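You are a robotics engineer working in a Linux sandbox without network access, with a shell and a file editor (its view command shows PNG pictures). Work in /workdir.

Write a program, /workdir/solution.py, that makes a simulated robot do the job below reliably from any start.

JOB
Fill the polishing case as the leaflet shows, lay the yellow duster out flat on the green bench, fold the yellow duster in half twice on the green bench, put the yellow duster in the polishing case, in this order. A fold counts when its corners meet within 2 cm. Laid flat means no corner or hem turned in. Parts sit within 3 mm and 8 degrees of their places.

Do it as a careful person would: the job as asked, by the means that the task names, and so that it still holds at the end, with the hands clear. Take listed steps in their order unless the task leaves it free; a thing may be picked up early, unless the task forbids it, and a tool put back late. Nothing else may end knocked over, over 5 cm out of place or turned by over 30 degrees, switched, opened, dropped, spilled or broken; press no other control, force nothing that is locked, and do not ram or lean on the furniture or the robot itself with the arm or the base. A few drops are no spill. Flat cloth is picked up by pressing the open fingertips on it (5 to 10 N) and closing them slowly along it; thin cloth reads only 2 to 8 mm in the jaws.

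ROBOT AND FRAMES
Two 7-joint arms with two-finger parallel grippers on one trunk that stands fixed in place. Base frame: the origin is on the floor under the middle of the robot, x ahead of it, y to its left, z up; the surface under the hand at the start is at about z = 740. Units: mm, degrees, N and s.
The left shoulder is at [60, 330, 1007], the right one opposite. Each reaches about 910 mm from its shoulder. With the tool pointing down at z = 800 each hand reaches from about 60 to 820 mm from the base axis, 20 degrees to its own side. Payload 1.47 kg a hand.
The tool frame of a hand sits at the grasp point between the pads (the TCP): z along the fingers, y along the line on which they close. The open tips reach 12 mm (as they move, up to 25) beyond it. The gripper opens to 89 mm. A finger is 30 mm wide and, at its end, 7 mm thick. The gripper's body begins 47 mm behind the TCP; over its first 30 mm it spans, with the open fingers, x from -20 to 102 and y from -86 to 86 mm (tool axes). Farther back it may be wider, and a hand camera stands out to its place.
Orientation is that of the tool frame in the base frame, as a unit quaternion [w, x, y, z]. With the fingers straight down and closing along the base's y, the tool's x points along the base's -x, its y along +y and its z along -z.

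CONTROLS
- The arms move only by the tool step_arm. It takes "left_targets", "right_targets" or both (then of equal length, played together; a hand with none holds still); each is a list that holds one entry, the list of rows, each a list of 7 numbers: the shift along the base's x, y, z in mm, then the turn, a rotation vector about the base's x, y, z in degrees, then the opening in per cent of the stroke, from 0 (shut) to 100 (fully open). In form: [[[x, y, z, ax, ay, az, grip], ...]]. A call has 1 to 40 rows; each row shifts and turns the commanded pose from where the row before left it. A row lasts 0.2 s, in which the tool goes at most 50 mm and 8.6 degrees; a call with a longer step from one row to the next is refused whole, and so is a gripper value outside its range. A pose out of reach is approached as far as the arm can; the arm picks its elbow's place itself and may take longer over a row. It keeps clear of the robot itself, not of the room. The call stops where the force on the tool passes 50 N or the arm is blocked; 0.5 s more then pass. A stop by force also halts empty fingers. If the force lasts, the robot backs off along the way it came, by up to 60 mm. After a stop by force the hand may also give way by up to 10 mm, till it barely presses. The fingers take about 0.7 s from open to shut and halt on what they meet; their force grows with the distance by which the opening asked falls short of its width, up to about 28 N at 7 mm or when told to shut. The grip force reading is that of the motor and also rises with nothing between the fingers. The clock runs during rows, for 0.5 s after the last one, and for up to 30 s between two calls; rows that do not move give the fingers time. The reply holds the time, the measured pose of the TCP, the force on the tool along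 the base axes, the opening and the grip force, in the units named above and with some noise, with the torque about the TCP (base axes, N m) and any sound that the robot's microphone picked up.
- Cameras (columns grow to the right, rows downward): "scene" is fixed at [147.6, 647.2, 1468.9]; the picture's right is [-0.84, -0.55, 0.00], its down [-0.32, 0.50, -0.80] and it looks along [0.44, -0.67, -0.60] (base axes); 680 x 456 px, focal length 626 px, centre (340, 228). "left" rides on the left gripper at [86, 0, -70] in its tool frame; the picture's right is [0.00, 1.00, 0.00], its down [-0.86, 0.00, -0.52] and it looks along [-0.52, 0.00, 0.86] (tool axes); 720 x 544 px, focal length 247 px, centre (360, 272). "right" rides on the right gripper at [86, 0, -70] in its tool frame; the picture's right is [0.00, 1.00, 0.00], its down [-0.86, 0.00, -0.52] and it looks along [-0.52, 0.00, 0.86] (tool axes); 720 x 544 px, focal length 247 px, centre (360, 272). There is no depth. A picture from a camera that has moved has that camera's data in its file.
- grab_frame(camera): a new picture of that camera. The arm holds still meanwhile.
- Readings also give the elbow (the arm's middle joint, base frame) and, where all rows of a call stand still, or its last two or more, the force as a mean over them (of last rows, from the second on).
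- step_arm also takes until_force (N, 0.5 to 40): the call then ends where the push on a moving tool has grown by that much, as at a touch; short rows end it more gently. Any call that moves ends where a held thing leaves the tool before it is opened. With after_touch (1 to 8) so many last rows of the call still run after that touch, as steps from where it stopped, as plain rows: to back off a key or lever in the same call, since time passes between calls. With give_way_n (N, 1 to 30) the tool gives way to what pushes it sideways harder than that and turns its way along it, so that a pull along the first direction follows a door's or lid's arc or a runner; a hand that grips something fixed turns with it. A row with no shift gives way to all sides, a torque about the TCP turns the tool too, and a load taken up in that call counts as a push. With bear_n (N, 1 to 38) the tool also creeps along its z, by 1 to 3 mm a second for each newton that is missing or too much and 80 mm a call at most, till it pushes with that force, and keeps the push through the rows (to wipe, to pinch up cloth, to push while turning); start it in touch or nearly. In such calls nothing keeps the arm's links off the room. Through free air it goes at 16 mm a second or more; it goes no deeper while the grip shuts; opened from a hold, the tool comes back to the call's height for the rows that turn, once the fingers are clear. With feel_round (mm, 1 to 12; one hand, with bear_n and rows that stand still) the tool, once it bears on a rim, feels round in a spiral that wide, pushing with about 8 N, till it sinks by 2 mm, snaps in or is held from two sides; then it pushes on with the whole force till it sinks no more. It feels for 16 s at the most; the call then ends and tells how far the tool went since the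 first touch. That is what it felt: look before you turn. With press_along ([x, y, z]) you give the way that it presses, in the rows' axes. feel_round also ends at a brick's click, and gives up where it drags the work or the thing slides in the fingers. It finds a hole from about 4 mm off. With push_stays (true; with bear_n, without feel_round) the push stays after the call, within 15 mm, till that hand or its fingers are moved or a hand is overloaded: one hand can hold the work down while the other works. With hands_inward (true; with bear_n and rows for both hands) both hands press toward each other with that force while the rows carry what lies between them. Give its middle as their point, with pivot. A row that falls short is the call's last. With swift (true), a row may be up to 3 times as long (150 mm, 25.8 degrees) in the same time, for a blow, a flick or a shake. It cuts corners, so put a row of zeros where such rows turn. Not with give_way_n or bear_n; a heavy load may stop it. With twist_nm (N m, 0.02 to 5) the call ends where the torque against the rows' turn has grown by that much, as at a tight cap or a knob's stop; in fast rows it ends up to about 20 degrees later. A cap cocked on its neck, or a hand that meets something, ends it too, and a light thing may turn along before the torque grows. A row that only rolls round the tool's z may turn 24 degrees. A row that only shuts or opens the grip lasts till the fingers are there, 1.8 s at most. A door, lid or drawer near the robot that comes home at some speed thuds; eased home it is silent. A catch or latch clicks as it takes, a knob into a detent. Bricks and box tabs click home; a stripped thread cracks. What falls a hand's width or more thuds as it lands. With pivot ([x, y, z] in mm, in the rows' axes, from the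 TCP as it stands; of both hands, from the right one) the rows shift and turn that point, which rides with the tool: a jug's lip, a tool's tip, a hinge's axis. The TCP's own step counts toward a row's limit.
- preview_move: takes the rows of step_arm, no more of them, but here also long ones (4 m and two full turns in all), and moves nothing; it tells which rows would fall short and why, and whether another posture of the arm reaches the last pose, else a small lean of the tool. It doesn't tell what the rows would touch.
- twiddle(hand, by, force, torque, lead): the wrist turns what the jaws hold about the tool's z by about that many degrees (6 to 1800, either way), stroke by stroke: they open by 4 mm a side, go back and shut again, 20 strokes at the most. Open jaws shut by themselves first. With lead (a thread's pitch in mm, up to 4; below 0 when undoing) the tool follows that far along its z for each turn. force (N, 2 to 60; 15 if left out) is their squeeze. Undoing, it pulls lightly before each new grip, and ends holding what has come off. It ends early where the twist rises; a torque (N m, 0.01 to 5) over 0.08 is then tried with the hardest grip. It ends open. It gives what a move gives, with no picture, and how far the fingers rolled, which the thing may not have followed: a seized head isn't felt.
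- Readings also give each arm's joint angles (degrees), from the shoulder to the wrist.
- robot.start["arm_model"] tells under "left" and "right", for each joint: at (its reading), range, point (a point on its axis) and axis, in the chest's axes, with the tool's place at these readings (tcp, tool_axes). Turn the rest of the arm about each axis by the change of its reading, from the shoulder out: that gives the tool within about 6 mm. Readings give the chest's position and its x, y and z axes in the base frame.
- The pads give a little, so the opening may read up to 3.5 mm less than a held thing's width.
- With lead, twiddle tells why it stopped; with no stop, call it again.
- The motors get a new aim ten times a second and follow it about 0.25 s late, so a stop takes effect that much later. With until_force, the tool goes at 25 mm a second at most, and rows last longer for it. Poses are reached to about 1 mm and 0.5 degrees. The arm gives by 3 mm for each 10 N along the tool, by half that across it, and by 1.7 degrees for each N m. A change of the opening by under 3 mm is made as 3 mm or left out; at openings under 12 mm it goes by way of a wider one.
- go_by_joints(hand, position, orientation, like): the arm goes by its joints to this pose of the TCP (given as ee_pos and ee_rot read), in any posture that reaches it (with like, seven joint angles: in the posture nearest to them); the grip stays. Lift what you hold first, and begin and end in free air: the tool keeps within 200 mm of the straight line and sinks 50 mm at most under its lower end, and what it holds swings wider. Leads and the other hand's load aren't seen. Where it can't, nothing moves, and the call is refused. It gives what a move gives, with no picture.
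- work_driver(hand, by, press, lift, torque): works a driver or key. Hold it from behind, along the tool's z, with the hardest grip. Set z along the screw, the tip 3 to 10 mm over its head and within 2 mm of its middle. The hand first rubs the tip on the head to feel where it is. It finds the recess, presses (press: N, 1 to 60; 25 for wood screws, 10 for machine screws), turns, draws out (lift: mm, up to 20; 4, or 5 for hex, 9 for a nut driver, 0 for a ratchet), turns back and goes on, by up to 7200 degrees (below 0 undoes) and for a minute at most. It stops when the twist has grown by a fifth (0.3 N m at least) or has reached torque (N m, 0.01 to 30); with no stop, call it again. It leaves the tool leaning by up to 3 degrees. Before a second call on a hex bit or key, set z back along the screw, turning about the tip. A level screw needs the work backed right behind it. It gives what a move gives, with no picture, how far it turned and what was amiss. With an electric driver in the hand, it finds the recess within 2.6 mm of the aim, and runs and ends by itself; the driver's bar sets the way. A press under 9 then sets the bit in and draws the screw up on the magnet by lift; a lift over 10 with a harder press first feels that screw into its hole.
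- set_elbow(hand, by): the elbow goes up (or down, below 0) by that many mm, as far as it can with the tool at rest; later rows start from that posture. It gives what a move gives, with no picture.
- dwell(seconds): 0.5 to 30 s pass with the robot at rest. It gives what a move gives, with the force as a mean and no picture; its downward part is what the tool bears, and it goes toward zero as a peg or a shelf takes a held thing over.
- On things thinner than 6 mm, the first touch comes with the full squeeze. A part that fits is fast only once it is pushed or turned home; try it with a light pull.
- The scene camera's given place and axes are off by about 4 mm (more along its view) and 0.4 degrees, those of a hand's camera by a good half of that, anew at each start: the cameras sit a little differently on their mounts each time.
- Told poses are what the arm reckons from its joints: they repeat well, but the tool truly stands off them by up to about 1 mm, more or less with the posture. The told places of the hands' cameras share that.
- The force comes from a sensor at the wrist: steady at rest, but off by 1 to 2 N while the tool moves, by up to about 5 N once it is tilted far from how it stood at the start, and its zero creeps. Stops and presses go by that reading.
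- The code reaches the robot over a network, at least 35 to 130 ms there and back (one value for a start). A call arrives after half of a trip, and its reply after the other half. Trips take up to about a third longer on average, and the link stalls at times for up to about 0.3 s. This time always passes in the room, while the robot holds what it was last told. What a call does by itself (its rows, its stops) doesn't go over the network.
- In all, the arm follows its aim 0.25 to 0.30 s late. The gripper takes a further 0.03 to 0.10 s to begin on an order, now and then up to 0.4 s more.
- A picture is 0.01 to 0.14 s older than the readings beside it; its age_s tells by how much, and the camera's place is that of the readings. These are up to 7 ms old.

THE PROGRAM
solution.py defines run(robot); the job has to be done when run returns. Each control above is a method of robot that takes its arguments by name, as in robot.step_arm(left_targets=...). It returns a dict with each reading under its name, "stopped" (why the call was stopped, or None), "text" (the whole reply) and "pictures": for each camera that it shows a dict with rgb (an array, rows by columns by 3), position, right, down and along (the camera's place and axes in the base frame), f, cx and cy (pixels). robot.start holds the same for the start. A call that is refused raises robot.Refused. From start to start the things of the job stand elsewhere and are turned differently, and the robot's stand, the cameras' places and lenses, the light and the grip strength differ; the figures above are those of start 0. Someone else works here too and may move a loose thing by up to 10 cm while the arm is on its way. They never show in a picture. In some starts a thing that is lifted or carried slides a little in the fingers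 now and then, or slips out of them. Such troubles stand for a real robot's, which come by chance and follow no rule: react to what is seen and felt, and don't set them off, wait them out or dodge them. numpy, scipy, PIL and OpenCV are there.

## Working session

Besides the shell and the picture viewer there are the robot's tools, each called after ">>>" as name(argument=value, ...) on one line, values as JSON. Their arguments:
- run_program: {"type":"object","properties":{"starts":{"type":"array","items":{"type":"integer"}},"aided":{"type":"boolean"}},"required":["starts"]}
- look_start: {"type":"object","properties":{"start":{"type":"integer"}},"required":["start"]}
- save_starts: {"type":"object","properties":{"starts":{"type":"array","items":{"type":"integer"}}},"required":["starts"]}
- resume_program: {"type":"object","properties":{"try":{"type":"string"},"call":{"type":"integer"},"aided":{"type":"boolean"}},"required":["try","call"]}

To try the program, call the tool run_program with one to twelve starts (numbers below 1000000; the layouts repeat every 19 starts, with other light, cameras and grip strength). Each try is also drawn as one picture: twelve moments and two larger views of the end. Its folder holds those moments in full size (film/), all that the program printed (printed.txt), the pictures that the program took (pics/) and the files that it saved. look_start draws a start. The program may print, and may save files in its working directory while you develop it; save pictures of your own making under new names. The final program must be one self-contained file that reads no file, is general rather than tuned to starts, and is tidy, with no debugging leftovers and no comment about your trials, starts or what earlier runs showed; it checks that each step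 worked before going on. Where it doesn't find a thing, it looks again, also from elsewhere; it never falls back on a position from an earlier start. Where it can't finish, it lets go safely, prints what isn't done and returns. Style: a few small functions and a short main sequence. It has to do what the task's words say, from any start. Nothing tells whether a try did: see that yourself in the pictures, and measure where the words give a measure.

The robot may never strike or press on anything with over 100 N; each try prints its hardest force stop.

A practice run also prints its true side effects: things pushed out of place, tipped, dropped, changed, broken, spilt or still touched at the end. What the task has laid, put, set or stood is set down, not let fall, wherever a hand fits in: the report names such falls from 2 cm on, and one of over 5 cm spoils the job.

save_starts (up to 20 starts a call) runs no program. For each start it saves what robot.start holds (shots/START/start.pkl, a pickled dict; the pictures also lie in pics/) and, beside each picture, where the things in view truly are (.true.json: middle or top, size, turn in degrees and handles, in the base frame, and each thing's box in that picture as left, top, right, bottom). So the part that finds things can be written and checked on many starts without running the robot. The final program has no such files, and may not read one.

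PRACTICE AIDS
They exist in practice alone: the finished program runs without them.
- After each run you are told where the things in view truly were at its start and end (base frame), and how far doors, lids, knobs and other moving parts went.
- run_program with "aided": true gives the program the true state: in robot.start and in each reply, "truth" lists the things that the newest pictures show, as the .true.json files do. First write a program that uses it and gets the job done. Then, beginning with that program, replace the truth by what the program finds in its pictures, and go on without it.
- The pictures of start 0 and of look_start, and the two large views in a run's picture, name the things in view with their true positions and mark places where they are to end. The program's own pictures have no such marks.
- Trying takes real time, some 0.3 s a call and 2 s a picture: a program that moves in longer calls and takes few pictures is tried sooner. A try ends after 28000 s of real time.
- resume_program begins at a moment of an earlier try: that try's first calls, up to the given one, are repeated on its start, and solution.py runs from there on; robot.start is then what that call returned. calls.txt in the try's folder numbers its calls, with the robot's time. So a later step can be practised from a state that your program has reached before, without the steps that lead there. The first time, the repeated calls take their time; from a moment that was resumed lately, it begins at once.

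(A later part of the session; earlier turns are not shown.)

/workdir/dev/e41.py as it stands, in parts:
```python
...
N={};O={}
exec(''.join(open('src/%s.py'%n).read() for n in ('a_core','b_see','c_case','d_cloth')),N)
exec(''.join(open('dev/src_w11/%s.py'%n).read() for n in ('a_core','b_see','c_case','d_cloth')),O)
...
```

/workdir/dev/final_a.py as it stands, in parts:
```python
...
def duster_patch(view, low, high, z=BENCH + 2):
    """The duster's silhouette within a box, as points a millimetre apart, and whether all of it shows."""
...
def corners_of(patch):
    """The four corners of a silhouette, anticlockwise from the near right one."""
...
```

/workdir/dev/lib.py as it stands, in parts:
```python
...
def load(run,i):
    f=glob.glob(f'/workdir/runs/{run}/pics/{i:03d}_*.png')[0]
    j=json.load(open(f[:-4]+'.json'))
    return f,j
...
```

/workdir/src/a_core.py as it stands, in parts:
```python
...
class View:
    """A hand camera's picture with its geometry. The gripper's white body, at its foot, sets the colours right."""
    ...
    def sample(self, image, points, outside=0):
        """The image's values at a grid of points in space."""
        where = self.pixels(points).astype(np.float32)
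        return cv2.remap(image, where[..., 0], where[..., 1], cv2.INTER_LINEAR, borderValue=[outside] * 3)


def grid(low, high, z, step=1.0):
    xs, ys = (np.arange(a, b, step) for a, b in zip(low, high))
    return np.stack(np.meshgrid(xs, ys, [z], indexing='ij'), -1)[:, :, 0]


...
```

>>> run_program(starts=[343,344,345,346,347,348,349,350,351,352])

```text
start 343: the program ran to its end; ended at 690 s after 431 calls; force stops 0; side effects: none; picture: runs/207_start343/film.png
truly, at the start (base frame, mm): white compound bar middle [390.0, -189.0, 771.0], turned -172.0 degrees; red compound bar middle [431.0, -245.0, 783.0], turned -28.0 degrees; blue compound bar middle [379.0, -531.0, 771.0], turned -52.0 degrees; hard buffing wheel middle [423.0, -460.0, 762.0], turned -90.0 degrees; yellow duster middle [714.0, 233.0, 753.0], its own corners [[601.0, 157.0, 741.0], [819.0, 162.0, 741.0], [814.0, 319.0, 741.0], [613.0, 317.0, 741.0]], 40% lying open; green bench top [745.0, -292.0, 740.0], turned -90.0 degrees; polishing case top [584.0, -318.0, 758.0], turned -90.0 degrees; polishing board middle [542.0, -365.0, 746.0], turned -90.0 degrees; polishing case middle [584.0, -365.0, 779.0], turned -90.0 degrees
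truly, at the end (base frame, mm): white compound bar middle [525.0, -456.0, 805.0], turned 90.0 degrees; red compound bar middle [565.0, -455.0, 805.0], turned -89.0 degrees; blue compound bar middle [605.0, -455.0, 805.0], turned -90.0 degrees; hard buffing wheel middle [662.0, -455.0, 784.0], turned -69.0 degrees; yellow duster middle [600.0, -306.0, 762.0], its own corners [[521.0, -235.0, 759.0], [532.0, -239.0, 759.0], [534.0, -238.0, 764.0], [526.0, -238.0, 765.0]], 27% lying open; green bench top [745.0, -292.0, 740.0], turned -90.0 degrees; polishing case top [600.0, -309.0, 758.0], turned -90.0 degrees; polishing case middle [600.0, -357.0, 779.0], turned -90.0 degrees; polishing board middle [556.0, -358.0, 746.0], turned -88.0 degrees; red tape gun middle [744.0, 479.0, 769.0], turned 10.0 degrees
truly, parts that move: brown carton right bottom flap turns from 90 (shut) to 0 (open) degrees: -0 at the start, -0 to -0 on the way, -0 at the end; brown carton back bottom flap turns from 90 (shut) to 0 (open) degrees: 0 at the start, 0 to 0 on the way, 0 at the end; brown carton back wall turns from 90 (shut) to 0 (open) degrees: 178 at the start, 178 to 178 on the way, 178 at the end

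start 344: the program ran to its end; ended at 514 s after 305 calls; force stops 0; side effects: none; picture: runs/207_start344/film.png
truly, at the start (base frame, mm): white compound bar middle [389.0, -290.0, 783.0], turned 0.0 degrees; red compound bar middle [366.0, -218.0, 783.0], turned 150.0 degrees; blue compound bar middle [371.0, -341.0, 783.0], turned 42.0 degrees; hard buffing wheel middle [327.0, -404.0, 758.0], turned 8.0 degrees; yellow duster middle [691.0, 271.0, 753.0], its own corners [[583.0, 189.0, 741.0], [800.0, 207.0, 741.0], [786.0, 363.0, 741.0], [585.0, 349.0, 741.0]], 39% lying open; green bench top [695.0, -192.0, 740.0], turned -90.0 degrees; polishing case top [534.0, -217.0, 758.0], turned -90.0 degrees; polishing case middle [534.0, -265.0, 779.0], turned -90.0 degrees; polishing board middle [492.0, -265.0, 746.0], turned -90.0 degrees
truly, at the end (base frame, mm): white compound bar middle [458.0, -363.0, 805.0], turned -90.0 degrees; red compound bar middle [499.0, -363.0, 805.0], turned 90.0 degrees; blue compound bar middle [538.0, -363.0, 805.0], turned 90.0 degrees; hard buffing wheel middle [596.0, -363.0, 784.0], turned 42.0 degrees; yellow duster middle [531.0, -215.0, 762.0], its own corners [[465.0, -134.0, 759.0], [479.0, -136.0, 759.0], [464.0, -143.0, 762.0], [462.0, -140.0, 761.0]], 28% lying open; green bench top [695.0, -192.0, 740.0], turned -90.0 degrees; polishing case top [534.0, -217.0, 758.0], turned -90.0 degrees; polishing case middle [534.0, -265.0, 779.0], turned -90.0 degrees; polishing board middle [492.0, -265.0, 746.0], turned -90.0 degrees; red tape gun middle [694.0, 579.0, 769.0], turned 10.0 degrees
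truly, parts that move: brown carton back bottom flap turns from 90 (shut) to 0 (open) degrees: 0 at the start, 0 to 0 on the way, 0 at the end; brown carton back wall turns from 90 (shut) to 0 (open) degrees: 178 at the start, 178 to 178 on the way, 178 at the end

start 345: the program ran to its end; ended at 616 s after 368 calls; force stops 0; side effects: none; picture: runs/207_start345/film.png
truly, at the start (base frame, mm): white compound bar middle [306.0, -245.0, 783.0], turned 136.0 degrees; red compound bar middle [339.0, -62.0, 783.0], turned -1.0 degrees; blue compound bar middle [295.0, -202.0, 783.0], turned -176.0 degrees; hard buffing wheel middle [306.0, -356.0, 762.0], turned 94.0 degrees; yellow duster middle [582.0, 388.0, 753.0], its own corners [[479.0, 299.0, 741.0], [695.0, 329.0, 741.0], [672.0, 485.0, 741.0], [472.0, 459.0, 741.0]], 40% lying open; green bench top [645.0, -142.0, 740.0], turned -90.0 degrees; polishing case top [484.0, -167.0, 758.0], turned -90.0 degrees; polishing case middle [484.0, -215.0, 779.0], turned -90.0 degrees; polishing board middle [442.0, -215.0, 746.0], turned -90.0 degrees; polishing leaflet middle [766.0, -93.0, 873.0], turned -91.0 degrees
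truly, at the end (base frame, mm): white compound bar middle [405.0, -310.0, 805.0], turned 90.0 degrees; red compound bar middle [445.0, -310.0, 805.0], turned -90.0 degrees; blue compound bar middle [486.0, -311.0, 805.0], turned 90.0 degrees; hard buffing wheel middle [544.0, -310.0, 784.0], turned 95.0 degrees; yellow duster middle [488.0, -162.0, 768.0], its own corners [[415.0, -89.0, 768.0], [443.0, -96.0, 758.0], [420.0, -109.0, 764.0], [419.0, -99.0, 766.0]], 25% lying open; green bench top [645.0, -142.0, 740.0], turned -90.0 degrees; polishing case top [483.0, -165.0, 758.0], turned -90.0 degrees; polishing case middle [482.0, -213.0, 779.0], turned -90.0 degrees; polishing board middle [442.0, -215.0, 746.0], turned -90.0 degrees; red tape gun middle [644.0, 629.0, 769.0], turned 10.0 degrees

start 346: the program ran to its end; ended at 489 s after 291 calls; force stops 0; side effects: none; picture: runs/207_start346/film.png
truly, at the start (base frame, mm): white compound bar middle [398.0, -209.0, 783.0], turned -22.0 degrees; red compound bar middle [407.0, -101.0, 783.0], turned 65.0 degrees; blue compound bar middle [426.0, -266.0, 783.0], turned -4.0 degrees; hard buffing wheel middle [404.0, -334.0, 762.0], turned -163.0 degrees; yellow duster middle [706.0, 368.0, 753.0], its own corners [[589.0, 299.0, 741.0], [807.0, 291.0, 741.0], [812.0, 448.0, 741.0], [611.0, 458.0, 741.0]], 39% lying open; green bench top [745.0, -142.0, 740.0], turned -90.0 degrees; polishing case top [584.0, -167.0, 758.0], turned -90.0 degrees; polishing board middle [542.0, -215.0, 746.0], turned -90.0 degrees; polishing case middle [584.0, -215.0, 779.0], turned -90.0 degrees
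truly, at the end (base frame, mm): white compound bar middle [508.0, -313.0, 805.0], turned -90.0 degrees; blue compound bar middle [588.0, -313.0, 805.0], turned -90.0 degrees; hard buffing wheel middle [646.0, -313.0, 784.0], turned -170.0 degrees; yellow duster middle [581.0, -164.0, 764.0], its own corners [[506.0, -98.0, 759.0], [551.0, -98.0, 759.0], [511.0, -98.0, 762.0], [509.0, -97.0, 760.0]], 26% lying open; green bench top [745.0, -142.0, 740.0], turned -90.0 degrees; polishing case top [584.0, -167.0, 758.0], turned -90.0 degrees; polishing case middle [584.0, -215.0, 779.0], turned -90.0 degrees
truly, parts that move: brown carton back bottom flap turns from 90 (shut) to 0 (open) degrees: 0 at the start, 0 to 0 on the way, 0 at the end; brown carton back wall turns from 90 (shut) to 0 (open) degrees: 178 at the start, 178 to 178 on the way, 178 at the end

start 347: the program ran to its end; ended at 941 s after 579 calls; force stops 0; side effects: lk white on the floor; lk red on the floor; picture: runs/207_start347/film.png
truly, at the start (base frame, mm): white compound bar middle [340.0, -250.0, 783.0], turned -78.0 degrees; red compound bar middle [324.0, -108.0, 783.0], turned -90.0 degrees; blue compound bar middle [334.0, -201.0, 783.0], turned -146.0 degrees; hard buffing wheel middle [298.0, -312.0, 762.0], turned 99.0 degrees; yellow duster middle [607.0, 356.0, 753.0], its own corners [[511.0, 260.0, 741.0], [724.0, 306.0, 741.0], [690.0, 459.0, 741.0], [493.0, 420.0, 741.0]], 40% lying open; green bench top [645.0, -92.0, 740.0], turned -90.0 degrees; polishing case top [484.0, -117.0, 758.0], turned -90.0 degrees; polishing case middle [484.0, -165.0, 779.0], turned -90.0 degrees; polishing board middle [442.0, -165.0, 746.0], turned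 -90.0 degrees; polishing leaflet middle [756.0, -65.0, 873.0], turned -88.0 degrees
truly, at the end (base frame, mm): white compound bar middle [64.0, -280.0, 15.0], turned 178.0 degrees; red compound bar middle [388.0, -208.0, 11.0], turned 57.0 degrees; blue compound bar middle [299.0, -150.0, 773.0], turned 49.0 degrees; hard buffing wheel middle [284.0, -313.0, 760.0], turned 95.0 degrees; yellow duster middle [607.0, 356.0, 753.0], its own corners [[511.0, 260.0, 741.0], [724.0, 306.0, 741.0], [690.0, 459.0, 741.0], [493.0, 420.0, 741.0]], 40% lying open; green bench top [645.0, -92.0, 740.0], turned -90.0 degrees; polishing case top [375.0, -108.0, 758.0], turned -77.0 degrees
Not done: fill the case, lay the duster flat, fold it twice, put it in the case (not to be seen: red, white)

start 348: the program ran to its end; ended at 520 s after 329 calls; force stops 0; side effects: none; picture: runs/207_start348/film.png
truly, at the start (base frame, mm): white compound bar middle [315.0, -63.0, 783.0], turned -171.0 degrees; red compound bar middle [292.0, -115.0, 783.0], turned -5.0 degrees; blue compound bar middle [342.0, -275.0, 783.0], turned -145.0 degrees; hard buffing wheel middle [313.0, -385.0, 759.0], turned -111.0 degrees; yellow duster middle [638.0, 332.0, 753.0], its own corners [[510.0, 289.0, 741.0], [721.0, 237.0, 741.0], [758.0, 389.0, 741.0], [563.0, 440.0, 741.0]], 40% lying open; green bench top [645.0, -142.0, 740.0], turned -90.0 degrees; polishing case top [484.0, -167.0, 758.0], turned -90.0 degrees; polishing case middle [484.0, -215.0, 779.0], turned -90.0 degrees; polishing board middle [442.0, -215.0, 746.0], turned -90.0 degrees; polishing leaflet middle [763.0, -80.0, 873.0], turned -96.0 degrees
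truly, at the end (base frame, mm): white compound bar middle [407.0, -312.0, 805.0], turned 90.0 degrees; red compound bar middle [447.0, -312.0, 805.0], turned -90.0 degrees; blue compound bar middle [488.0, -313.0, 805.0], turned -90.0 degrees; hard buffing wheel middle [546.0, -312.0, 784.0], turned 10.0 degrees; yellow duster middle [486.0, -158.0, 761.0], its own corners [[408.0, -84.0, 759.0], [418.0, -89.0, 759.0], [420.0, -96.0, 768.0], [414.0, -86.0, 762.0]], 27% lying open; green bench top [645.0, -142.0, 740.0], turned -90.0 degrees; polishing case top [484.0, -167.0, 758.0], turned -90.0 degrees; polishing case middle [484.0, -214.0, 779.0], turned -90.0 degrees; polishing board middle [442.0, -215.0, 746.0], turned -90.0 degrees; red tape gun middle [644.0, 629.0, 769.0], turned 10.0 degrees

start 349: the program ran to its end; ended at 458 s after 286 calls; force stops 0; side effects: none; picture: runs/207_start349/film.png
truly, at the start (base frame, mm): white compound bar middle [397.0, -202.0, 783.0], turned 176.0 degrees; red compound bar middle [410.0, -279.0, 783.0], turned -64.0 degrees; blue compound bar middle [393.0, -362.0, 783.0], turned -172.0 degrees; hard buffing wheel middle [398.0, -419.0, 762.0], turned -7.0 degrees; yellow duster middle [734.0, 222.0, 753.0], its own corners [[621.0, 147.0, 741.0], [839.0, 150.0, 741.0], [836.0, 307.0, 741.0], [635.0, 307.0, 741.0]], 39% lying open; green bench top [745.0, -242.0, 740.0], turned -90.0 degrees; polishing case top [584.0, -267.0, 758.0], turned -90.0 degrees; polishing board middle [542.0, -315.0, 746.0], turned -90.0 degrees; polishing case middle [584.0, -315.0, 779.0], turned -90.0 degrees
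truly, at the end (base frame, mm): white compound bar middle [508.0, -413.0, 805.0], turned 90.0 degrees; red compound bar middle [549.0, -413.0, 805.0], turned -90.0 degrees; blue compound bar middle [588.0, -412.0, 805.0], turned -90.0 degrees; hard buffing wheel middle [646.0, -412.0, 784.0], turned 5.0 degrees; yellow duster middle [586.0, -263.0, 762.0], its own corners [[512.0, -193.0, 760.0], [523.0, -198.0, 759.0], [514.0, -195.0, 762.0], [509.0, -192.0, 762.0]], 28% lying open; green bench top [745.0, -242.0, 740.0], turned -90.0 degrees; polishing case top [584.0, -267.0, 758.0], turned -90.0 degrees; polishing case middle [584.0, -315.0, 779.0], turned -90.0 degrees; polishing board middle [542.0, -315.0, 746.0], turned -90.0 degrees
truly, parts that move: brown carton back bottom flap turns from 90 (shut) to 0 (open) degrees: 0 at the start, 0 to 0 on the way, 0 at the end; brown carton back wall turns from 90 (shut) to 0 (open) degrees: 178 at the start, 178 to 178 on the way, 178 at the end

start 350: the program ran to its end; ended at 598 s after 356 calls; force stops 0; side effects: none; picture: runs/207_start350/film.png
truly, at the start (base frame, mm): white compound bar middle [330.0, -94.0, 771.0], turned -107.0 degrees; red compound bar middle [389.0, -179.0, 783.0], turned 99.0 degrees; blue compound bar middle [386.0, -483.0, 751.0], turned -168.0 degrees; hard buffing wheel middle [325.0, -301.0, 757.0], turned 22.0 degrees; yellow duster middle [606.0, 318.0, 753.0], its own corners [[489.0, 249.0, 741.0], [706.0, 240.0, 741.0], [712.0, 397.0, 741.0], [511.0, 408.0, 741.0]], 40% lying open; green bench top [695.0, -192.0, 740.0], turned -90.0 degrees; polishing case top [534.0, -217.0, 758.0], turned -90.0 degrees; polishing board middle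 [492.0, -265.0, 746.0], turned -90.0 degrees; polishing case middle [534.0, -265.0, 779.0], turned -90.0 degrees; polishing leaflet middle [809.0, -91.0, 873.0], turned -89.0 degrees
truly, at the end (base frame, mm): white compound bar middle [470.0, -364.0, 805.0], turned -94.0 degrees; red compound bar middle [510.0, -366.0, 805.0], turned 86.0 degrees; blue compound bar middle [550.0, -368.0, 805.0], turned -93.0 degrees; hard buffing wheel middle [608.0, -371.0, 784.0], turned 61.0 degrees; yellow duster middle [559.0, -217.0, 762.0], its own corners [[485.0, -136.0, 759.0], [493.0, -144.0, 759.0], [501.0, -148.0, 766.0], [497.0, -144.0, 766.0]], 28% lying open; green bench top [695.0, -192.0, 740.0], turned -90.0 degrees; polishing case top [554.0, -223.0, 758.0], turned -93.0 degrees; polishing case middle [552.0, -270.0, 779.0], turned -93.0 degrees; polishing board middle [509.0, -270.0, 746.0], turned -93.0 degrees; red tape gun middle [694.0, 579.0, 769.0], turned 10.0 degrees

start 351: the program ran to its end; ended at 477 s after 291 calls; force stops 0; side effects: none; picture: runs/207_start351/film.png
truly, at the start (base frame, mm): white compound bar middle [448.0, -257.0, 783.0], turned -87.0 degrees; red compound bar middle [393.0, -157.0, 783.0], turned -35.0 degrees; blue compound bar middle [405.0, -292.0, 783.0], turned -54.0 degrees; hard buffing wheel middle [395.0, -387.0, 762.0], turned -78.0 degrees; yellow duster middle [701.0, 299.0, 753.0], its own corners [[593.0, 216.0, 741.0], [810.0, 234.0, 741.0], [796.0, 390.0, 741.0], [596.0, 377.0, 741.0]], 40% lying open; green bench top [745.0, -192.0, 740.0], turned -90.0 degrees; polishing case top [584.0, -217.0, 758.0], turned -90.0 degrees; polishing board middle [542.0, -265.0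, 746.0], turned -90.0 degrees; polishing case middle [584.0, -265.0, 779.0], turned -90.0 degrees
truly, at the end (base frame, mm): white compound bar middle [508.0, -362.0, 805.0], turned -90.0 degrees; red compound bar middle [548.0, -362.0, 805.0], turned -90.0 degrees; blue compound bar middle [588.0, -362.0, 805.0], turned -90.0 degrees; hard buffing wheel middle [646.0, -363.0, 784.0], turned -72.0 degrees; yellow duster middle [585.0, -214.0, 763.0], its own corners [[508.0, -144.0, 760.0], [517.0, -149.0, 759.0], [515.0, -149.0, 763.0], [515.0, -141.0, 762.0]], 27% lying open; green bench top [745.0, -192.0, 740.0], turned -90.0 degrees; polishing case middle [584.0, -265.0, 779.0], turned -90.0 degrees; polishing board middle [542.0, -265.0, 746.0], turned -90.0 degrees

start 352: the program ran to its end; ended at 580 s after 354 calls; force stops 0; side effects: none; picture: runs/207_start352/film.png
truly, at the start (base frame, mm): white compound bar middle [389.0, -192.0, 783.0], turned 29.0 degrees; red compound bar middle [354.0, -256.0, 783.0], turned 15.0 degrees; blue compound bar middle [380.0, -301.0, 783.0], turned 96.0 degrees; hard buffing wheel middle [382.0, -417.0, 762.0], turned -64.0 degrees; yellow duster middle [710.0, 309.0, 753.0], its own corners [[599.0, 231.0, 741.0], [816.0, 241.0, 741.0], [808.0, 397.0, 741.0], [607.0, 391.0, 741.0]], 39% lying open; green bench top [695.0, -192.0, 740.0], turned -90.0 degrees; polishing case top [534.0, -217.0, 758.0], turned -90.0 degrees; polishing board middle [492.0, -265.0, 746.0], turned -90.0 degrees; polishing case middle [534.0, -265.0, 779.0], turned -90.0 degrees
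truly, at the end (base frame, mm): white compound bar middle [458.0, -364.0, 805.0], turned 90.0 degrees; red compound bar middle [498.0, -364.0, 805.0], turned 90.0 degrees; blue compound bar middle [538.0, -364.0, 805.0], turned 89.0 degrees; hard buffing wheel middle [596.0, -364.0, 784.0], turned -52.0 degrees; yellow duster middle [536.0, -215.0, 762.0], its own corners [[462.0, -140.0, 759.0], [472.0, -142.0, 759.0], [467.0, -154.0, 764.0], [462.0, -147.0, 765.0]], 26% lying open; green bench top [695.0, -192.0, 740.0], turned -90.0 degrees; polishing case top [534.0, -218.0, 758.0], turned -90.0 degrees; polishing case middle [534.0, -265.0, 779.0], turned -90.0 degrees; polishing board middle [492.0, -265.0, 746.0], turned -90.0 degrees; red tape gun middle [694.0, 579.0, 769.0], turned 10.0 degrees
truly, parts that move: brown carton back wall turns from 90 (shut) to 0 (open) degrees: 178 at the start, 178 to 178 on the way, 178 at the end
```

View /workdir/runs/207_start347/film.png

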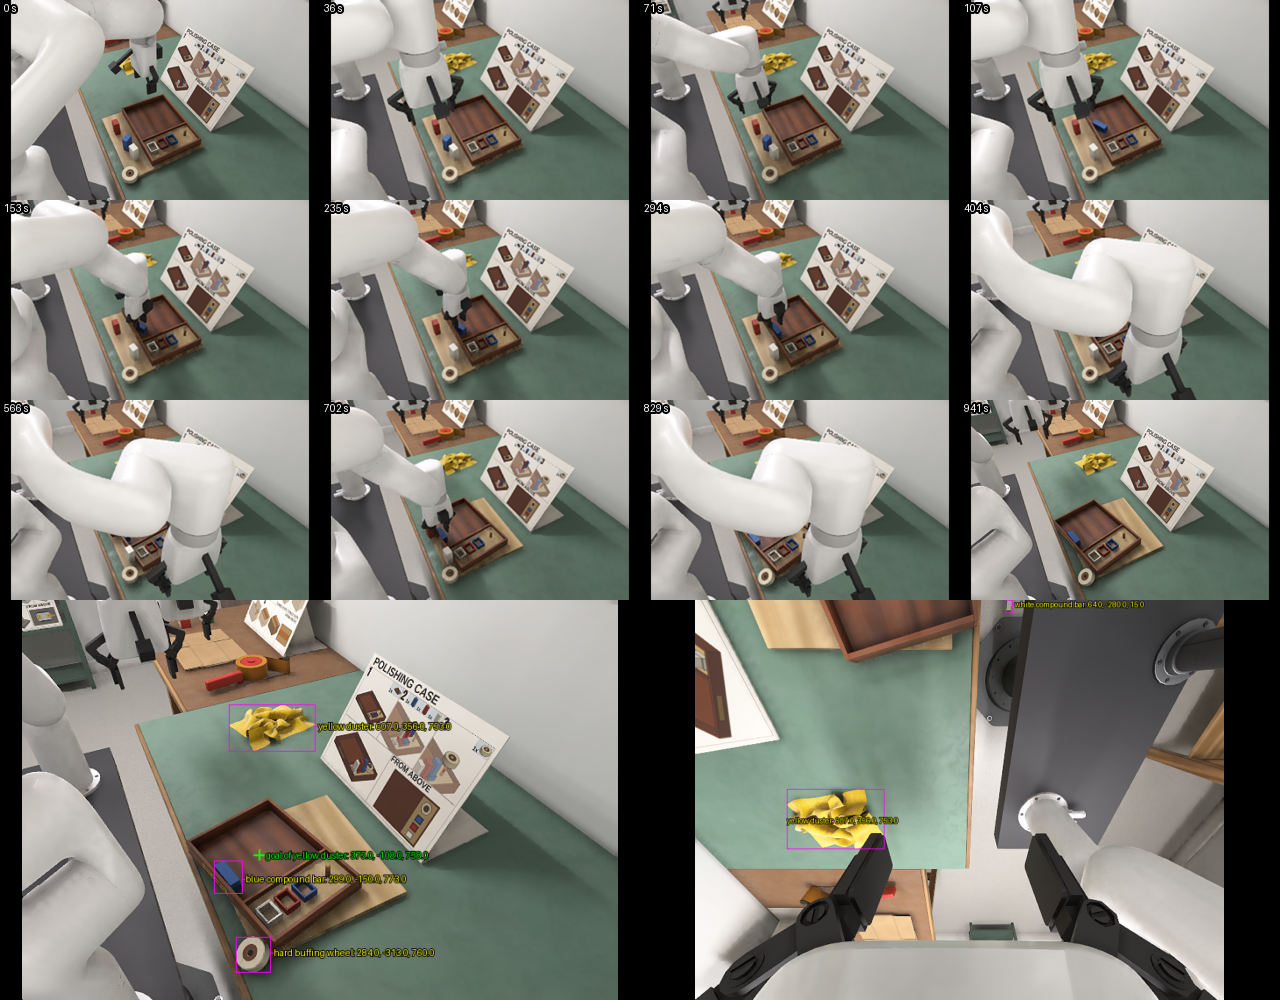

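```bash
cd /workdir; wc -l runs/207_start347/calls.txt; head -c 1500 runs/207_start347/calls.txt; ls runs/207_start347/pics | grep png | tr '\n' ' '; cat dev/lp.py
```

```text
579 runs/207_start347/calls.txt
1 5.3 s go_by_joints
2 10.0 s go_by_joints
3 11.2 s step_arm
4 14.4 s step_arm
5 15.6 s step_arm
6 15.6 s grab_frame
7 17.1 s step_arm
8 21.7 s step_arm
9 22.9 s step_arm
10 23.0 s grab_frame
11 23.8 s step_arm
12 29.6 s step_arm
13 30.8 s step_arm
14 30.8 s grab_frame
15 33.6 s step_arm
16 35.6 s step_arm
17 36.8 s step_arm
18 36.9 s grab_frame
19 37.9 s step_arm
20 40.7 s step_arm
21 41.9 s step_arm
22 42.0 s grab_frame
23 43.0 s step_arm
24 44.0 s step_arm
25 45.2 s step_arm
26 45.3 s grab_frame
27 46.8 s step_arm
28 47.8 s step_arm
29 49.0 s step_arm
30 49.1 s grab_frame
31 50.1 s step_arm
32 51.3 s step_arm
33 52.5 s step_arm
34 52.6 s grab_frame
35 54.0 s step_arm
36 55.5 s step_arm
37 56.7 s step_arm
38 56.8 s grab_frame
39 57.9 s step_arm
40 58.9 s step_arm
41 60.1 s step_arm
42 60.2 s grab_frame
43 61.5 s step_arm
44 62.7 s step_arm
45 63.9 s step_arm
46 64.0 s grab_frame
47 64.9 s step_arm
48 66.3 s step_arm
49 67.5 s step_arm
50 67.6 s grab_frame
51 68.9 s step_arm
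52 70.7 s step_arm
53 71.9 s step_arm
54 72.0 s grab_frame
55 74.7 s step_arm
56 76.6 s step_arm
57 78.0 s step_arm
58 79.4 s step_arm
59 81.5 s step_arm
60 82.7 s step_arm
61 82.8 s grab_frame
62 84.8 s step_arm
63 86.9 s step_arm
64 88.1 s step_arm
65 91.3 s step_arm
66 92.1 s go_by_joints
67 93.0 s step_arm
68 96.5 s step_arm
69 97.8 s step_arm
70 97.9 s grab_frame
71 99.0 s step_arm
72 100.4 s step_arm
73 101.6 s step_arm
74 101.6 s grab_frame
75 103.5 s step_arm
76 105.7 s step_arm
77 106.9 s step_a000_left.png 000_right.png 000_scene.png 008_right.png 014_right.png 019_right.png 024_right.png 029_right.png 033_right.png 038_right.png 043_right.png 047_right.png 052_right.png 057_right.png 061_right.png 066_right.png 075_right.png 086_right.png 090_right.png 095_right.png 100_right.png 105_right.png 122_right.png 137_right.png 152_right.png 167_right.png 182_right.png 197_right.png 201_right.png 226_right.png 230_right.png 235_right.png 239_right.png 243_right.png 247_right.png 252_right.png 256_right.png 260_right.png 264_right.png 279_right.png 293_right.png 307_right.png 321_right.png 335_right.png 349_right.png 363_right.png 387_right.png 391_right.png 395_right.png 399_right.png 403_right.png 408_right.png 412_right.png 416_right.png 420_right.png 424_right.png 438_right.png 452_right.png 465_right.png 479_right.png 483_right.png 497_right.png 501_right.png 514_right.png 528_right.png 552_right.png 556_right.png 560_right.png 564_right.png 568_right.png 572_right.png 576_right.png 580_right.png 585_right.png 589_right.png 593_right.png 597_right.png 601_right.png 605_right.png 609_right.png 613_right.png 618_right.png 622_right.png 626_right.png 630_right.png # last N pictures of a run: lp.py run N cols scale [crop]
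import cv2,glob,numpy as np,sys
d=sys.argv[1].replace('_','_start'); fs=[f for f in sorted(glob.glob(f'runs/{d}/pics/*.png')) if '/000_' not in f]
sel=eval(sys.argv[2]); fs=fs[-sel:] if isinstance(sel,int) else [fs[i] for i in sel]
cols=int(sys.argv[3]); sc=float(sys.argv[4]); crop=eval(sys.argv[5]) if len(sys.argv)>5 else (0,456,20,700)
ims=[]
for f in fs:
    im=cv2.imread(f); im=cv2.copyMakeBorder(im,0,544-im.shape[0],0,720-im.shape[1],0)
    im=np.ascontiguousarray(im[crop[0]:crop[1],crop[2]:crop[3]]); im=cv2.resize(im,None,fx=sc,fy=sc,interpolation=cv2.INTER_AREA if sc<1 else cv2.INTER_CUBIC)
    cv2.putText(im,f.split('/')[-1][:5],(5,14),0,0.5,(0,0,255),1); ims.append(im)
while len(ims)%cols: ims.append(ims[0]*0)
cv2.imwrite('dev/a.png',np.vstack([np.hstack(ims[i:i+cols]) for i in range(0,len(ims),cols)]))
```

```bash
cd /workdir; python3 dev/lp.py 207_347 "[13,14,15,16,17,18,19,20,21,22,23,24,25,26,27,36]" 4 0.5 "(60,400,60,660)"; sed -n 78,125p runs/207_start347/calls.txt | awk '{printf "%s %s %s; ",$1,$2,$4}'
```

```text
78 107.0 grab_frame; 79 108.0 step_arm; 80 111.0 step_arm; 81 112.2 step_arm; 82 112.2 grab_frame; 83 113.3 step_arm; 84 114.3 step_arm; 85 115.5 step_arm; 86 115.6 grab_frame; 87 122.9 step_arm; 88 124.5 step_arm; 89 125.4 step_arm; 90 127.0 step_arm; 91 128.2 step_arm; 92 129.4 step_arm; 93 130.2 step_arm; 94 136.6 step_arm; 95 138.2 go_by_joints; 96 139.0 step_arm; 97 142.8 step_arm; 98 144.0 step_arm; 99 144.1 grab_frame; 100 151.3 step_arm; 101 152.9 step_arm; 102 153.7 step_arm; 103 155.3 step_arm; 104 156.5 step_arm; 105 157.7 step_arm; 106 158.5 step_arm; 107 164.7 step_arm; 108 166.2 go_by_joints; 109 166.9 step_arm; 110 170.9 step_arm; 111 172.1 step_arm; 112 172.2 grab_frame; 113 179.4 step_arm; 114 181.0 step_arm; 115 181.8 step_arm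; 116 183.4 step_arm; 117 184.6 step_arm; 118 185.8 step_arm; 119 186.6 step_arm; 120 192.8 step_arm; 121 194.2 go_by_joints; 122 195.0 step_arm; 123 198.6 step_arm; 124 199.8 step_arm; 125 199.9 grab_frame; 
```

View /workdir/dev/a.png

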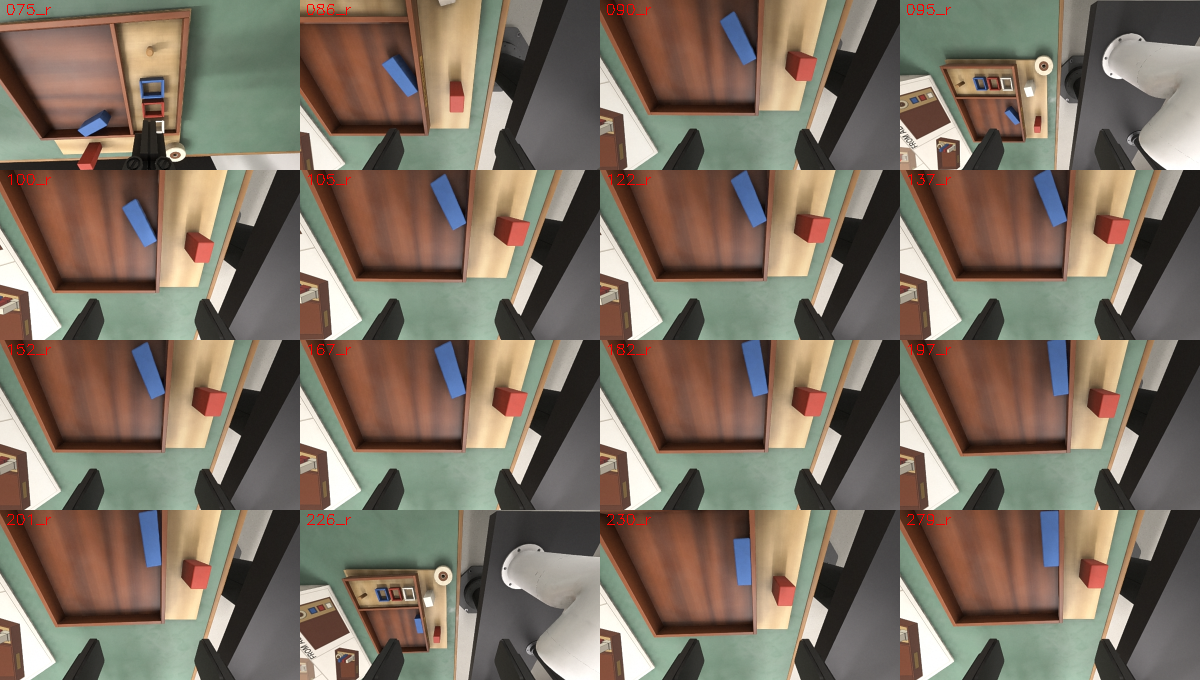

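```bash
cd /workdir; python3 dev/lp.py 207_346 12 4 0.55 "(20,400,80,640)"; cp dev/a.png dev/a1.png; python3 dev/lp.py 207_345 12 4 0.55 "(20,400,80,640)"; cp dev/a.png dev/a2.png
```

```text
(no output)
```

View /workdir/dev/a1.png

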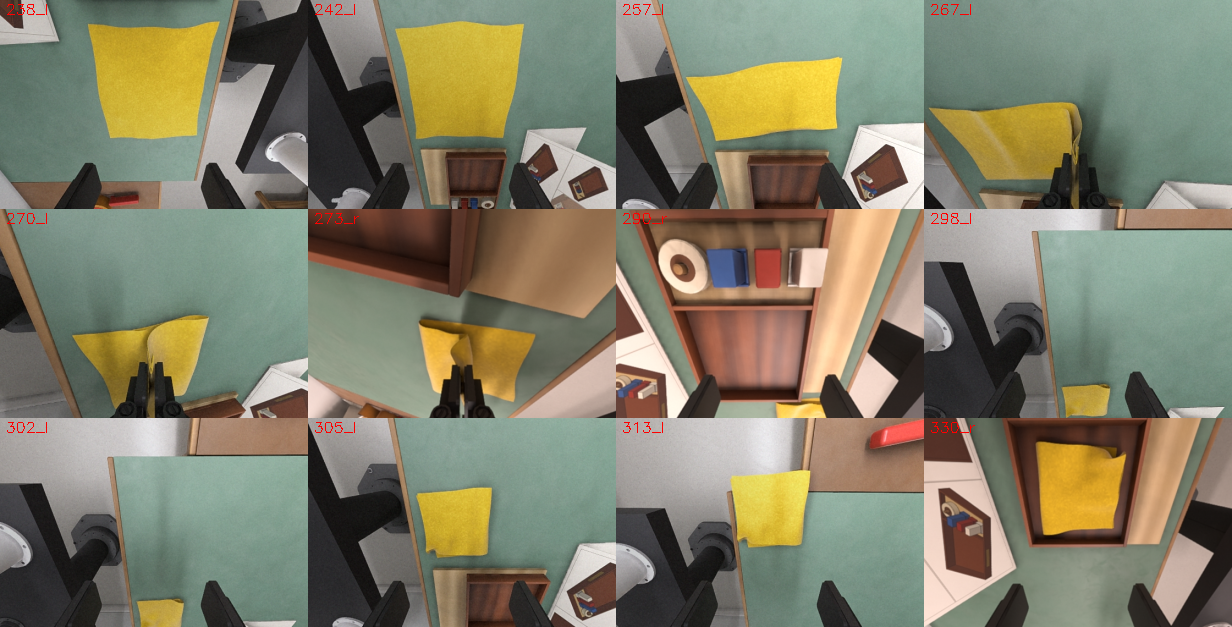

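View /workdir/dev/a2.png

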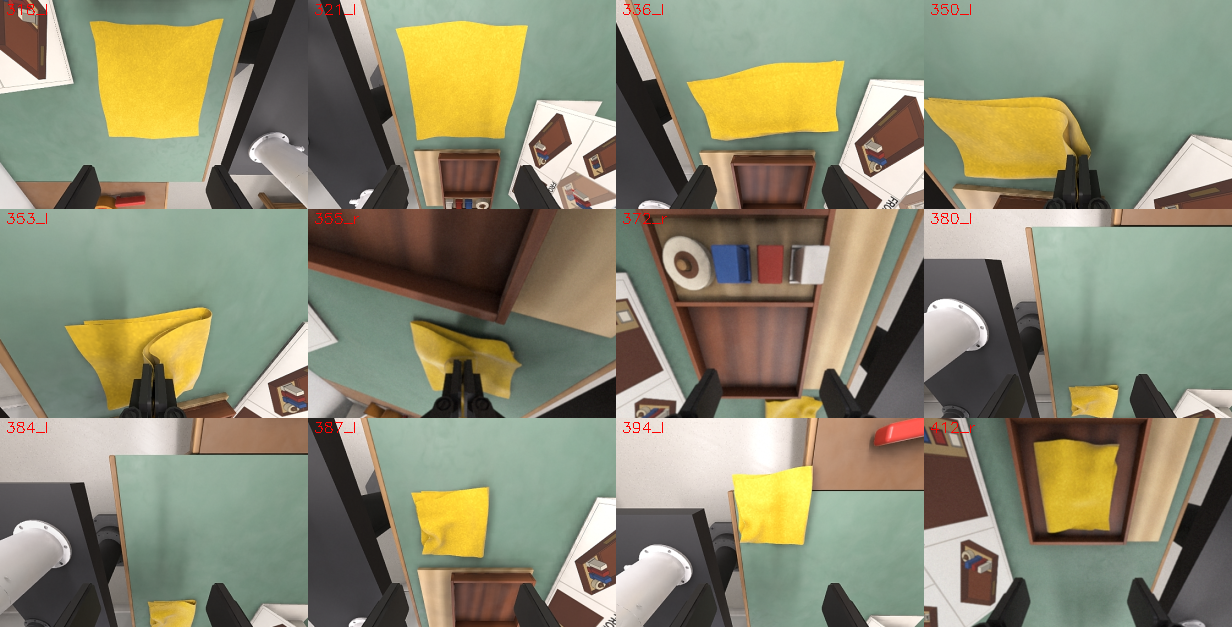

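```bash
cd /workdir; cat > dev/e42.py <<'EOF'
import json,numpy as np,cv2,sys
exec(''.join(open('src/%s.py'%n).read() for n in ('a_core','b_see','c_case','d_cloth')))
def V(f):
    j=json.load(open(f.replace('.png','.json'))); j['rgb']=cv2.imread(f)[...,::-1]
    return View(j)
rows=[]
for run,items in eval(sys.argv[1]):
    out=[]
    for n,z in items:
        v=V(f'runs/{run}/pics/{n}.png'); p,_=duster_patch(v,(200,-400),(900,700),z)
        c=corners_of(p); print(run,n,c.tolist())
        lo=np.array([p[:,0].min()-20,p[:,1].max()-180]); 
        im=v.sample(v.rgb,grid(lo,lo+(100,200),z,0.5))
        im=np.ascontiguousarray(im.clip(0,255).astype(np.uint8)[...,::-1].transpose(1,0,2)[::-1]); cv2.putText(im,n,(3,12),0,0.45,(0,0,255)); out.append(im)
    rows.append(np.hstack(out))
cv2.imwrite('dev/a.png',np.vstack(rows))
EOF
python3 dev/e42.py "[('207_start346',[('257_left',742),('270_left',742),('273_right',742),('305_left',742),('313_left',742),('330_right',760)]),('207_start345',[('336_left',742),('353_left',742),('355_right',742),('387_left',742),('394_left',742),('412_right',760)])]"; ls runs/207_start346/film
```

```text
207_start346 257_left [[396.0, -29.0], [700.0, 9.0], [670.0, 157.0], [365.0, 123.0]]
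207_start346 270_left [[408.0, -20.0], [534.0, -19.0], [533.0, 140.0], [374.0, 122.0]]
207_start346 273_right [[409.0, -19.0], [538.0, 5.0], [523.0, 196.0], [375.0, 129.0]]
207_start346 305_left [[376.0, -10.0], [528.0, -13.0], [523.0, 138.0], [374.0, 126.0]]
207_start346 313_left [[355.0, 398.0], [508.0, 391.0], [507.0, 543.0], [361.0, 534.0]]
207_start346 330_right [[501.0, -222.0], [649.0, -239.0], [660.0, -79.0], [506.0, -94.0]]
207_start345 336_left [[325.0, -20.0], [643.0, 2.0], [616.0, 153.0], [302.0, 116.0]]
207_start345 353_left [[335.0, -35.0], [458.0, -38.0], [468.0, 138.0], [304.0, 121.0]]
207_start345 355_right [[363.0, -9.0], [486.0, 4.0], [459.0, 192.0], [315.0, 115.0]]
207_start345 387_left [[303.0, -13.0], [458.0, -24.0], [457.0, 138.0], [303.0, 128.0]]
207_start345 394_left [[257.0, 397.0], [409.0, 390.0], [405.0, 551.0], [256.0, 536.0]]
207_start345 412_right [[416.0, -230.0], [552.0, -236.0], [549.0, -80.0], [416.0, -85.0]]
00_0s.png
01_24s.png
02_48s.png
03_72s.png
04_103s.png
05_130s.png
06_159s.png
07_205s.png
08_258s.png
09_320s.png
10_398s.png
11_489s.png
```

View /workdir/dev/a.png

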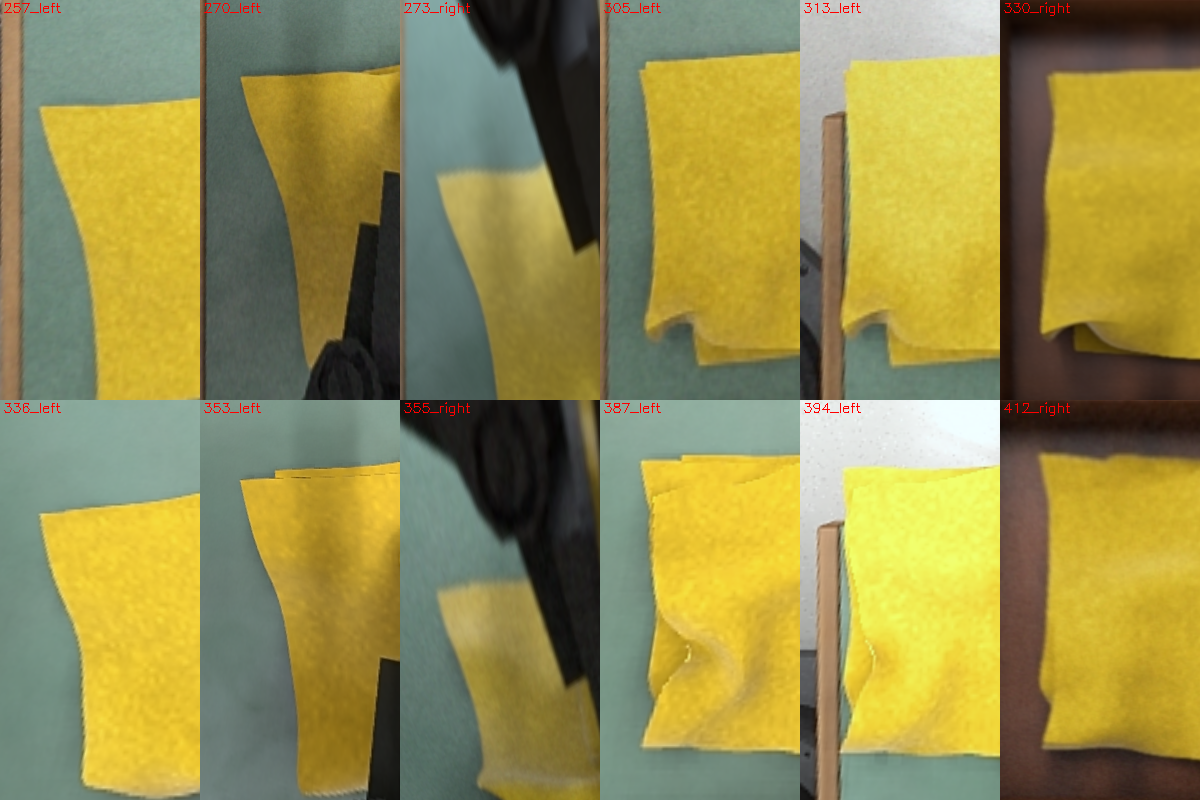

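```bash
cd /workdir; cat dev/hook.py dev/wrap.py dev/fake.py dev/x_full.py dev/x_fold1.py; for s in 345 346; do grep -n "grab_frame\|go_by" runs/207_start$s/calls.txt | tail -32 | awk '{printf "%s %s %s; ",$1,$2,$4}'; echo; done
```

```text
import os, re
TRUTH = {}
NAMES = {'blue': 'blue compound bar', 'red': 'red compound bar', 'white': 'white compound bar', 'wheel': 'hard buffing wheel'}
def fmt(a):
    if isinstance(a, np.ndarray): return str([round(float(v), 1) for v in a.ravel() if not np.isnan(v)])
    if isinstance(a, tuple): return ' '.join(map(fmt, a))
    if isinstance(a, (float, np.floating)): return '%.2f' % a
    return str(a)
QUIET = ()
def note(*a):
    line = ' '.join(map(fmt, a))
    open('notes.txt', 'a').write(line + '\n')
    if a[0] in LOUD: print(line)
LOUD = ('TROUBLE',)
class Spy:
    def __init__(s, r): s.r = r
    def __getattr__(s, k): return getattr(s.r, k)
    n = 0
    def step_arm(s, **kw):
        rep = s.r.step_arm(**kw)
        import inspect as I
        names = [f.function for f in I.stack(0)[2:7] if f.function not in ('move', 'go', 'play', 'together', 'press', 'rise')]
        open('joints.txt', 'a').write('%.0f %s %s\n' % (rep['time_s'], names[0], ' | '.join('%s g%.1f f%.1f %s' % (np.round(rep[h + '_ee_pos']).astype(int).tolist(), rep[h + '_finger_gap'], rep[h + '_force'][2], np.round(rep[h + '_joint angles']).astype(int).tolist()) for h in HANDS).replace(',', '') + ' ' + str(rep['stopped'] or '')))
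        return rep
    def grab_frame(s, **kw):
        rep = s.r.grab_frame(**kw)
        for t in rep.get('truth', []): TRUTH[t['name'], 'top' in t] = t
        return rep
def truth(name):
    t = TRUTH.get((NAMES[name], False))
    return np.full(3, np.nan) if t is None else np.array([*t['centre'][:2], t['foot_top_z'][1]])
def TC(): return np.array(TRUTH['yellow duster', False]['own_corners'], float)
def tc(tag, patch=None):
    if ('yellow duster', False) not in TRUTH: return
    c = TC(); sp = max(np.linalg.norm(a - b) for a in c for b in c)
    log(tag)
    if tag in ('flat', 'F1'): return
    if tag == 'flat': s = 'seen-true %s area %.2f' % ((corners_of(patch) - c[:, :2]).round().astype(int).tolist(), len(patch) / 9e4)
    elif tag.startswith('fold1'):
        e = unit((c[2] + c[3] - c[0] - c[1])[:2]); f = lambda v: (round(v[:2] @ e), round(v[:2] @ left_of(e)))
        s = 'B-T %s %s %.0f' % (f(c[1] - c[0]), f(c[2] - c[3]), np.linalg.norm(c[3] - c[0]))
    else: s = '[%.0f] %s' % (sp, rel(c))
    print(tag, s, end='; ')
RUN, START = map(int, re.search(r'(\d+)_start(\d+)', os.getcwd()).groups())
def report(rig, e):
    note('TROUBLE', e); print('TROUBLE', e, [rig.at(h).round().astype(int).tolist() for h in HANDS], [l[60:] for l in rig.state['text'].split('\n') if 'reach' in l])
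P = dict()
AIDED = [False]
def rel(c): return ' '.join('%d,%d' % tuple(v[:2].round()) + ('^%d' % v[2] if abs(v[2]) > 8 else '') for v in c[[0, 2, 3]] - c[1])
import json
def log(tag, *more):
    open('probes.txt', 'a').write(json.dumps([tag, TC().tolist(), *[np.asarray(m).round(1).tolist() for m in more]]) + '\n')
def probe(rig, tag, *more):
    if not AIDED[0] or tag in ('pinch',): return
    rig.robot.grab_frame(camera='left'); log(tag, rig.at('left'), rig.at('right'), [rig.gap('left'), rig.gap('right')], *more)
LAST = [None]
def delta(rig, tag):
    if not AIDED[0]: return
    rig.robot.grab_frame(camera='right'); c = TC(); d = np.vstack([c[[0, 3, 2]] - c[1], c[1]])[:, :2]
    if tag: print(tag, '%.1f %.1f' % (rig.gap('left'), rig.gap('right')), '|'.join('%d,%d' % tuple(v) for v in (d - LAST[0]).round()), end='; ')
    LAST[0] = d
def joints(rig, tag):
    note('joints', tag, *[np.array(rig.state[h + '_joint angles']).round() for h in HANDS])
def held_error(rig, part, gripped):
    t = TRUTH.get((NAMES[part.name], False))
    return t and (np.array(t['centre']) - place((0, 0, part.size[2] / 2), carried(part.pose, gripped, rig.at('right'))), t['tilt'])
def wrap(name, after):
    f = globals()[name]
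    def g(*a, **k):
        try: r = f(*a, **k)
        except Trouble as e:
            print('TROUBLE in', name, e); raise
        after(r, *a); return r
    globals()[name] = g


wrap('measure_flat', lambda r, *a: len(r) > 6e4 and tc('flat', r))
_cs = check_size
def check_size(patch, length, width):
    tc('F1' if length > width else 'F2'); _cs(patch, length, width)
_ci = check_in_case
def check_in_case(rig, case):
    try: _ci(rig, case)
    finally: tc('case')
class FakeCase(Case):
    def __init__(s, x, y): s.pose = pose((x, y), RIM, 180); s.front = x - 229
class FakeSite:
    def __init__(s, case):
        s.front, s.free_from = case.front, case.pose[1] + 165
        x = np.clip(case.front + 40, 285, 375)
        s.corner = np.array([x, max(s.free_from + 30, -60)]); s.duster = s.corner + (330, 350); s.strip = np.array([max(x + 160, 475), max(s.free_from + 65, -25) + 75])
LAY = {0:(534,-265),2:(534,-265),8:(534,-265),10:(534,-265),1:(584,-365),3:(484,-215),6:(484,-215),14:(484,-215),17:(484,-215),4:(584,-215),5:(484,-165),18:(484,-165),7:(584,-315),9:(584,-265),13:(584,-265),11:(534,-315),15:(534,-315),12:(534,-165),16:(434,-265)}
_run = run
def run(robot):
    AIDED[0] = 'truth' in robot.start
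    _run(Spy(robot))
def run(robot):
    rig, case, site = setup(robot); P.update(taut=0, jerk=0)
    site.strip = site.strip + (0, 20)
    P.update({73: dict(jerk=1, way=[(-280, 905), (-210, 862), (-130, 800), (-70, 758)]), 74: dict(taut=3), 75: dict(taut=-3, speed=8), 76: dict(way=[(-230, 905), (-230, 892), (-120, 870), (-30, 800), (0, 758)], speed=30)}[RUN])
    try:
        patch = find_duster(rig, site, site.corner + 150)
        fold_first(rig, site, patch)
        patch = find_duster(rig, site, site.strip, 300); tc('fold1')
        for k in range(2):
            c = TC(); way = unit((c[0] + c[1] - c[2] - c[3])[:2]); across = left_of(way)
            over = (c[1] - c[0])[:2] @ across
            a = c[0, :2] - way * 12; yaw = heading(across) - 90
            rig.go('left', pose(a - across * 12, 780, yaw, gap=0), stay(), stay(), pose(z=742)); rig.press(['left'], 3)
            rig.go('left', pose(a + across * (over - 5)), speed=5, bear_n=3); rig.go('left', pose(z=800)); rig.look('left'); tc('fold1 pushed %.0f, T1 moved %s' % (over, (TC() - c)[0].round()))
    except Trouble as e: report(rig, e)
231:231 353.0 grab_frame; 238:238 367.4 grab_frame; 245:245 383.7 go_by_joints; 248:248 387.1 grab_frame; 255:255 403.5 go_by_joints; 258:258 406.9 grab_frame; 265:265 422.2 go_by_joints; 268:268 425.7 grab_frame; 271:271 429.0 grab_frame; 274:274 432.4 grab_frame; 277:277 439.1 grab_frame; 280:280 445.9 grab_frame; 281:281 448.1 go_by_joints; 282:282 450.9 go_by_joints; 294:294 481.0 grab_frame; 295:295 482.4 go_by_joints; 296:296 484.3 go_by_joints; 307:307 503.3 grab_frame; 310:310 508.2 grab_frame; 312:312 509.6 grab_frame; 321:321 529.0 go_by_joints; 324:324 533.3 go_by_joints; 328:328 538.2 grab_frame; 331:331 543.7 go_by_joints; 335:335 547.3 grab_frame; 339:339 550.4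 grab_frame; 342:342 555.6 grab_frame; 349:349 568.4 grab_frame; 350:350 572.1 go_by_joints; 361:361 603.6 go_by_joints; 365:365 609.6 grab_frame; 368:368 615.6 go_by_joints; 
162:162 235.5 grab_frame; 165:165 244.2 go_by_joints; 168:168 247.4 grab_frame; 175:175 262.6 grab_frame; 182:182 278.1 go_by_joints; 185:185 281.6 grab_frame; 192:192 297.2 go_by_joints; 195:195 300.9 grab_frame; 198:198 304.3 grab_frame; 201:201 307.6 grab_frame; 204:204 314.7 grab_frame; 207:207 321.8 grab_frame; 208:208 323.5 go_by_joints; 209:209 326.8 go_by_joints; 221:221 357.2 grab_frame; 222:222 358.7 go_by_joints; 223:223 360.8 go_by_joints; 230:230 371.8 grab_frame; 233:233 376.4 grab_frame; 235:235 377.8 grab_frame; 244:244 397.6 go_by_joints; 247:247 406.5 go_by_joints; 251:251 411.9 grab_frame; 254:254 418.5 go_by_joints; 258:258 421.9 grab_frame; 262:262 425.2 grab_frame; 265:265 429.1 grab_frame; 272:272 442.1 grab_frame; 273:273 446.0 go_by_joints; 284:284 477.5 go_by_joints; 288:288 483.3 grab_frame; 291:291 488.9 go_by_joints; 
```

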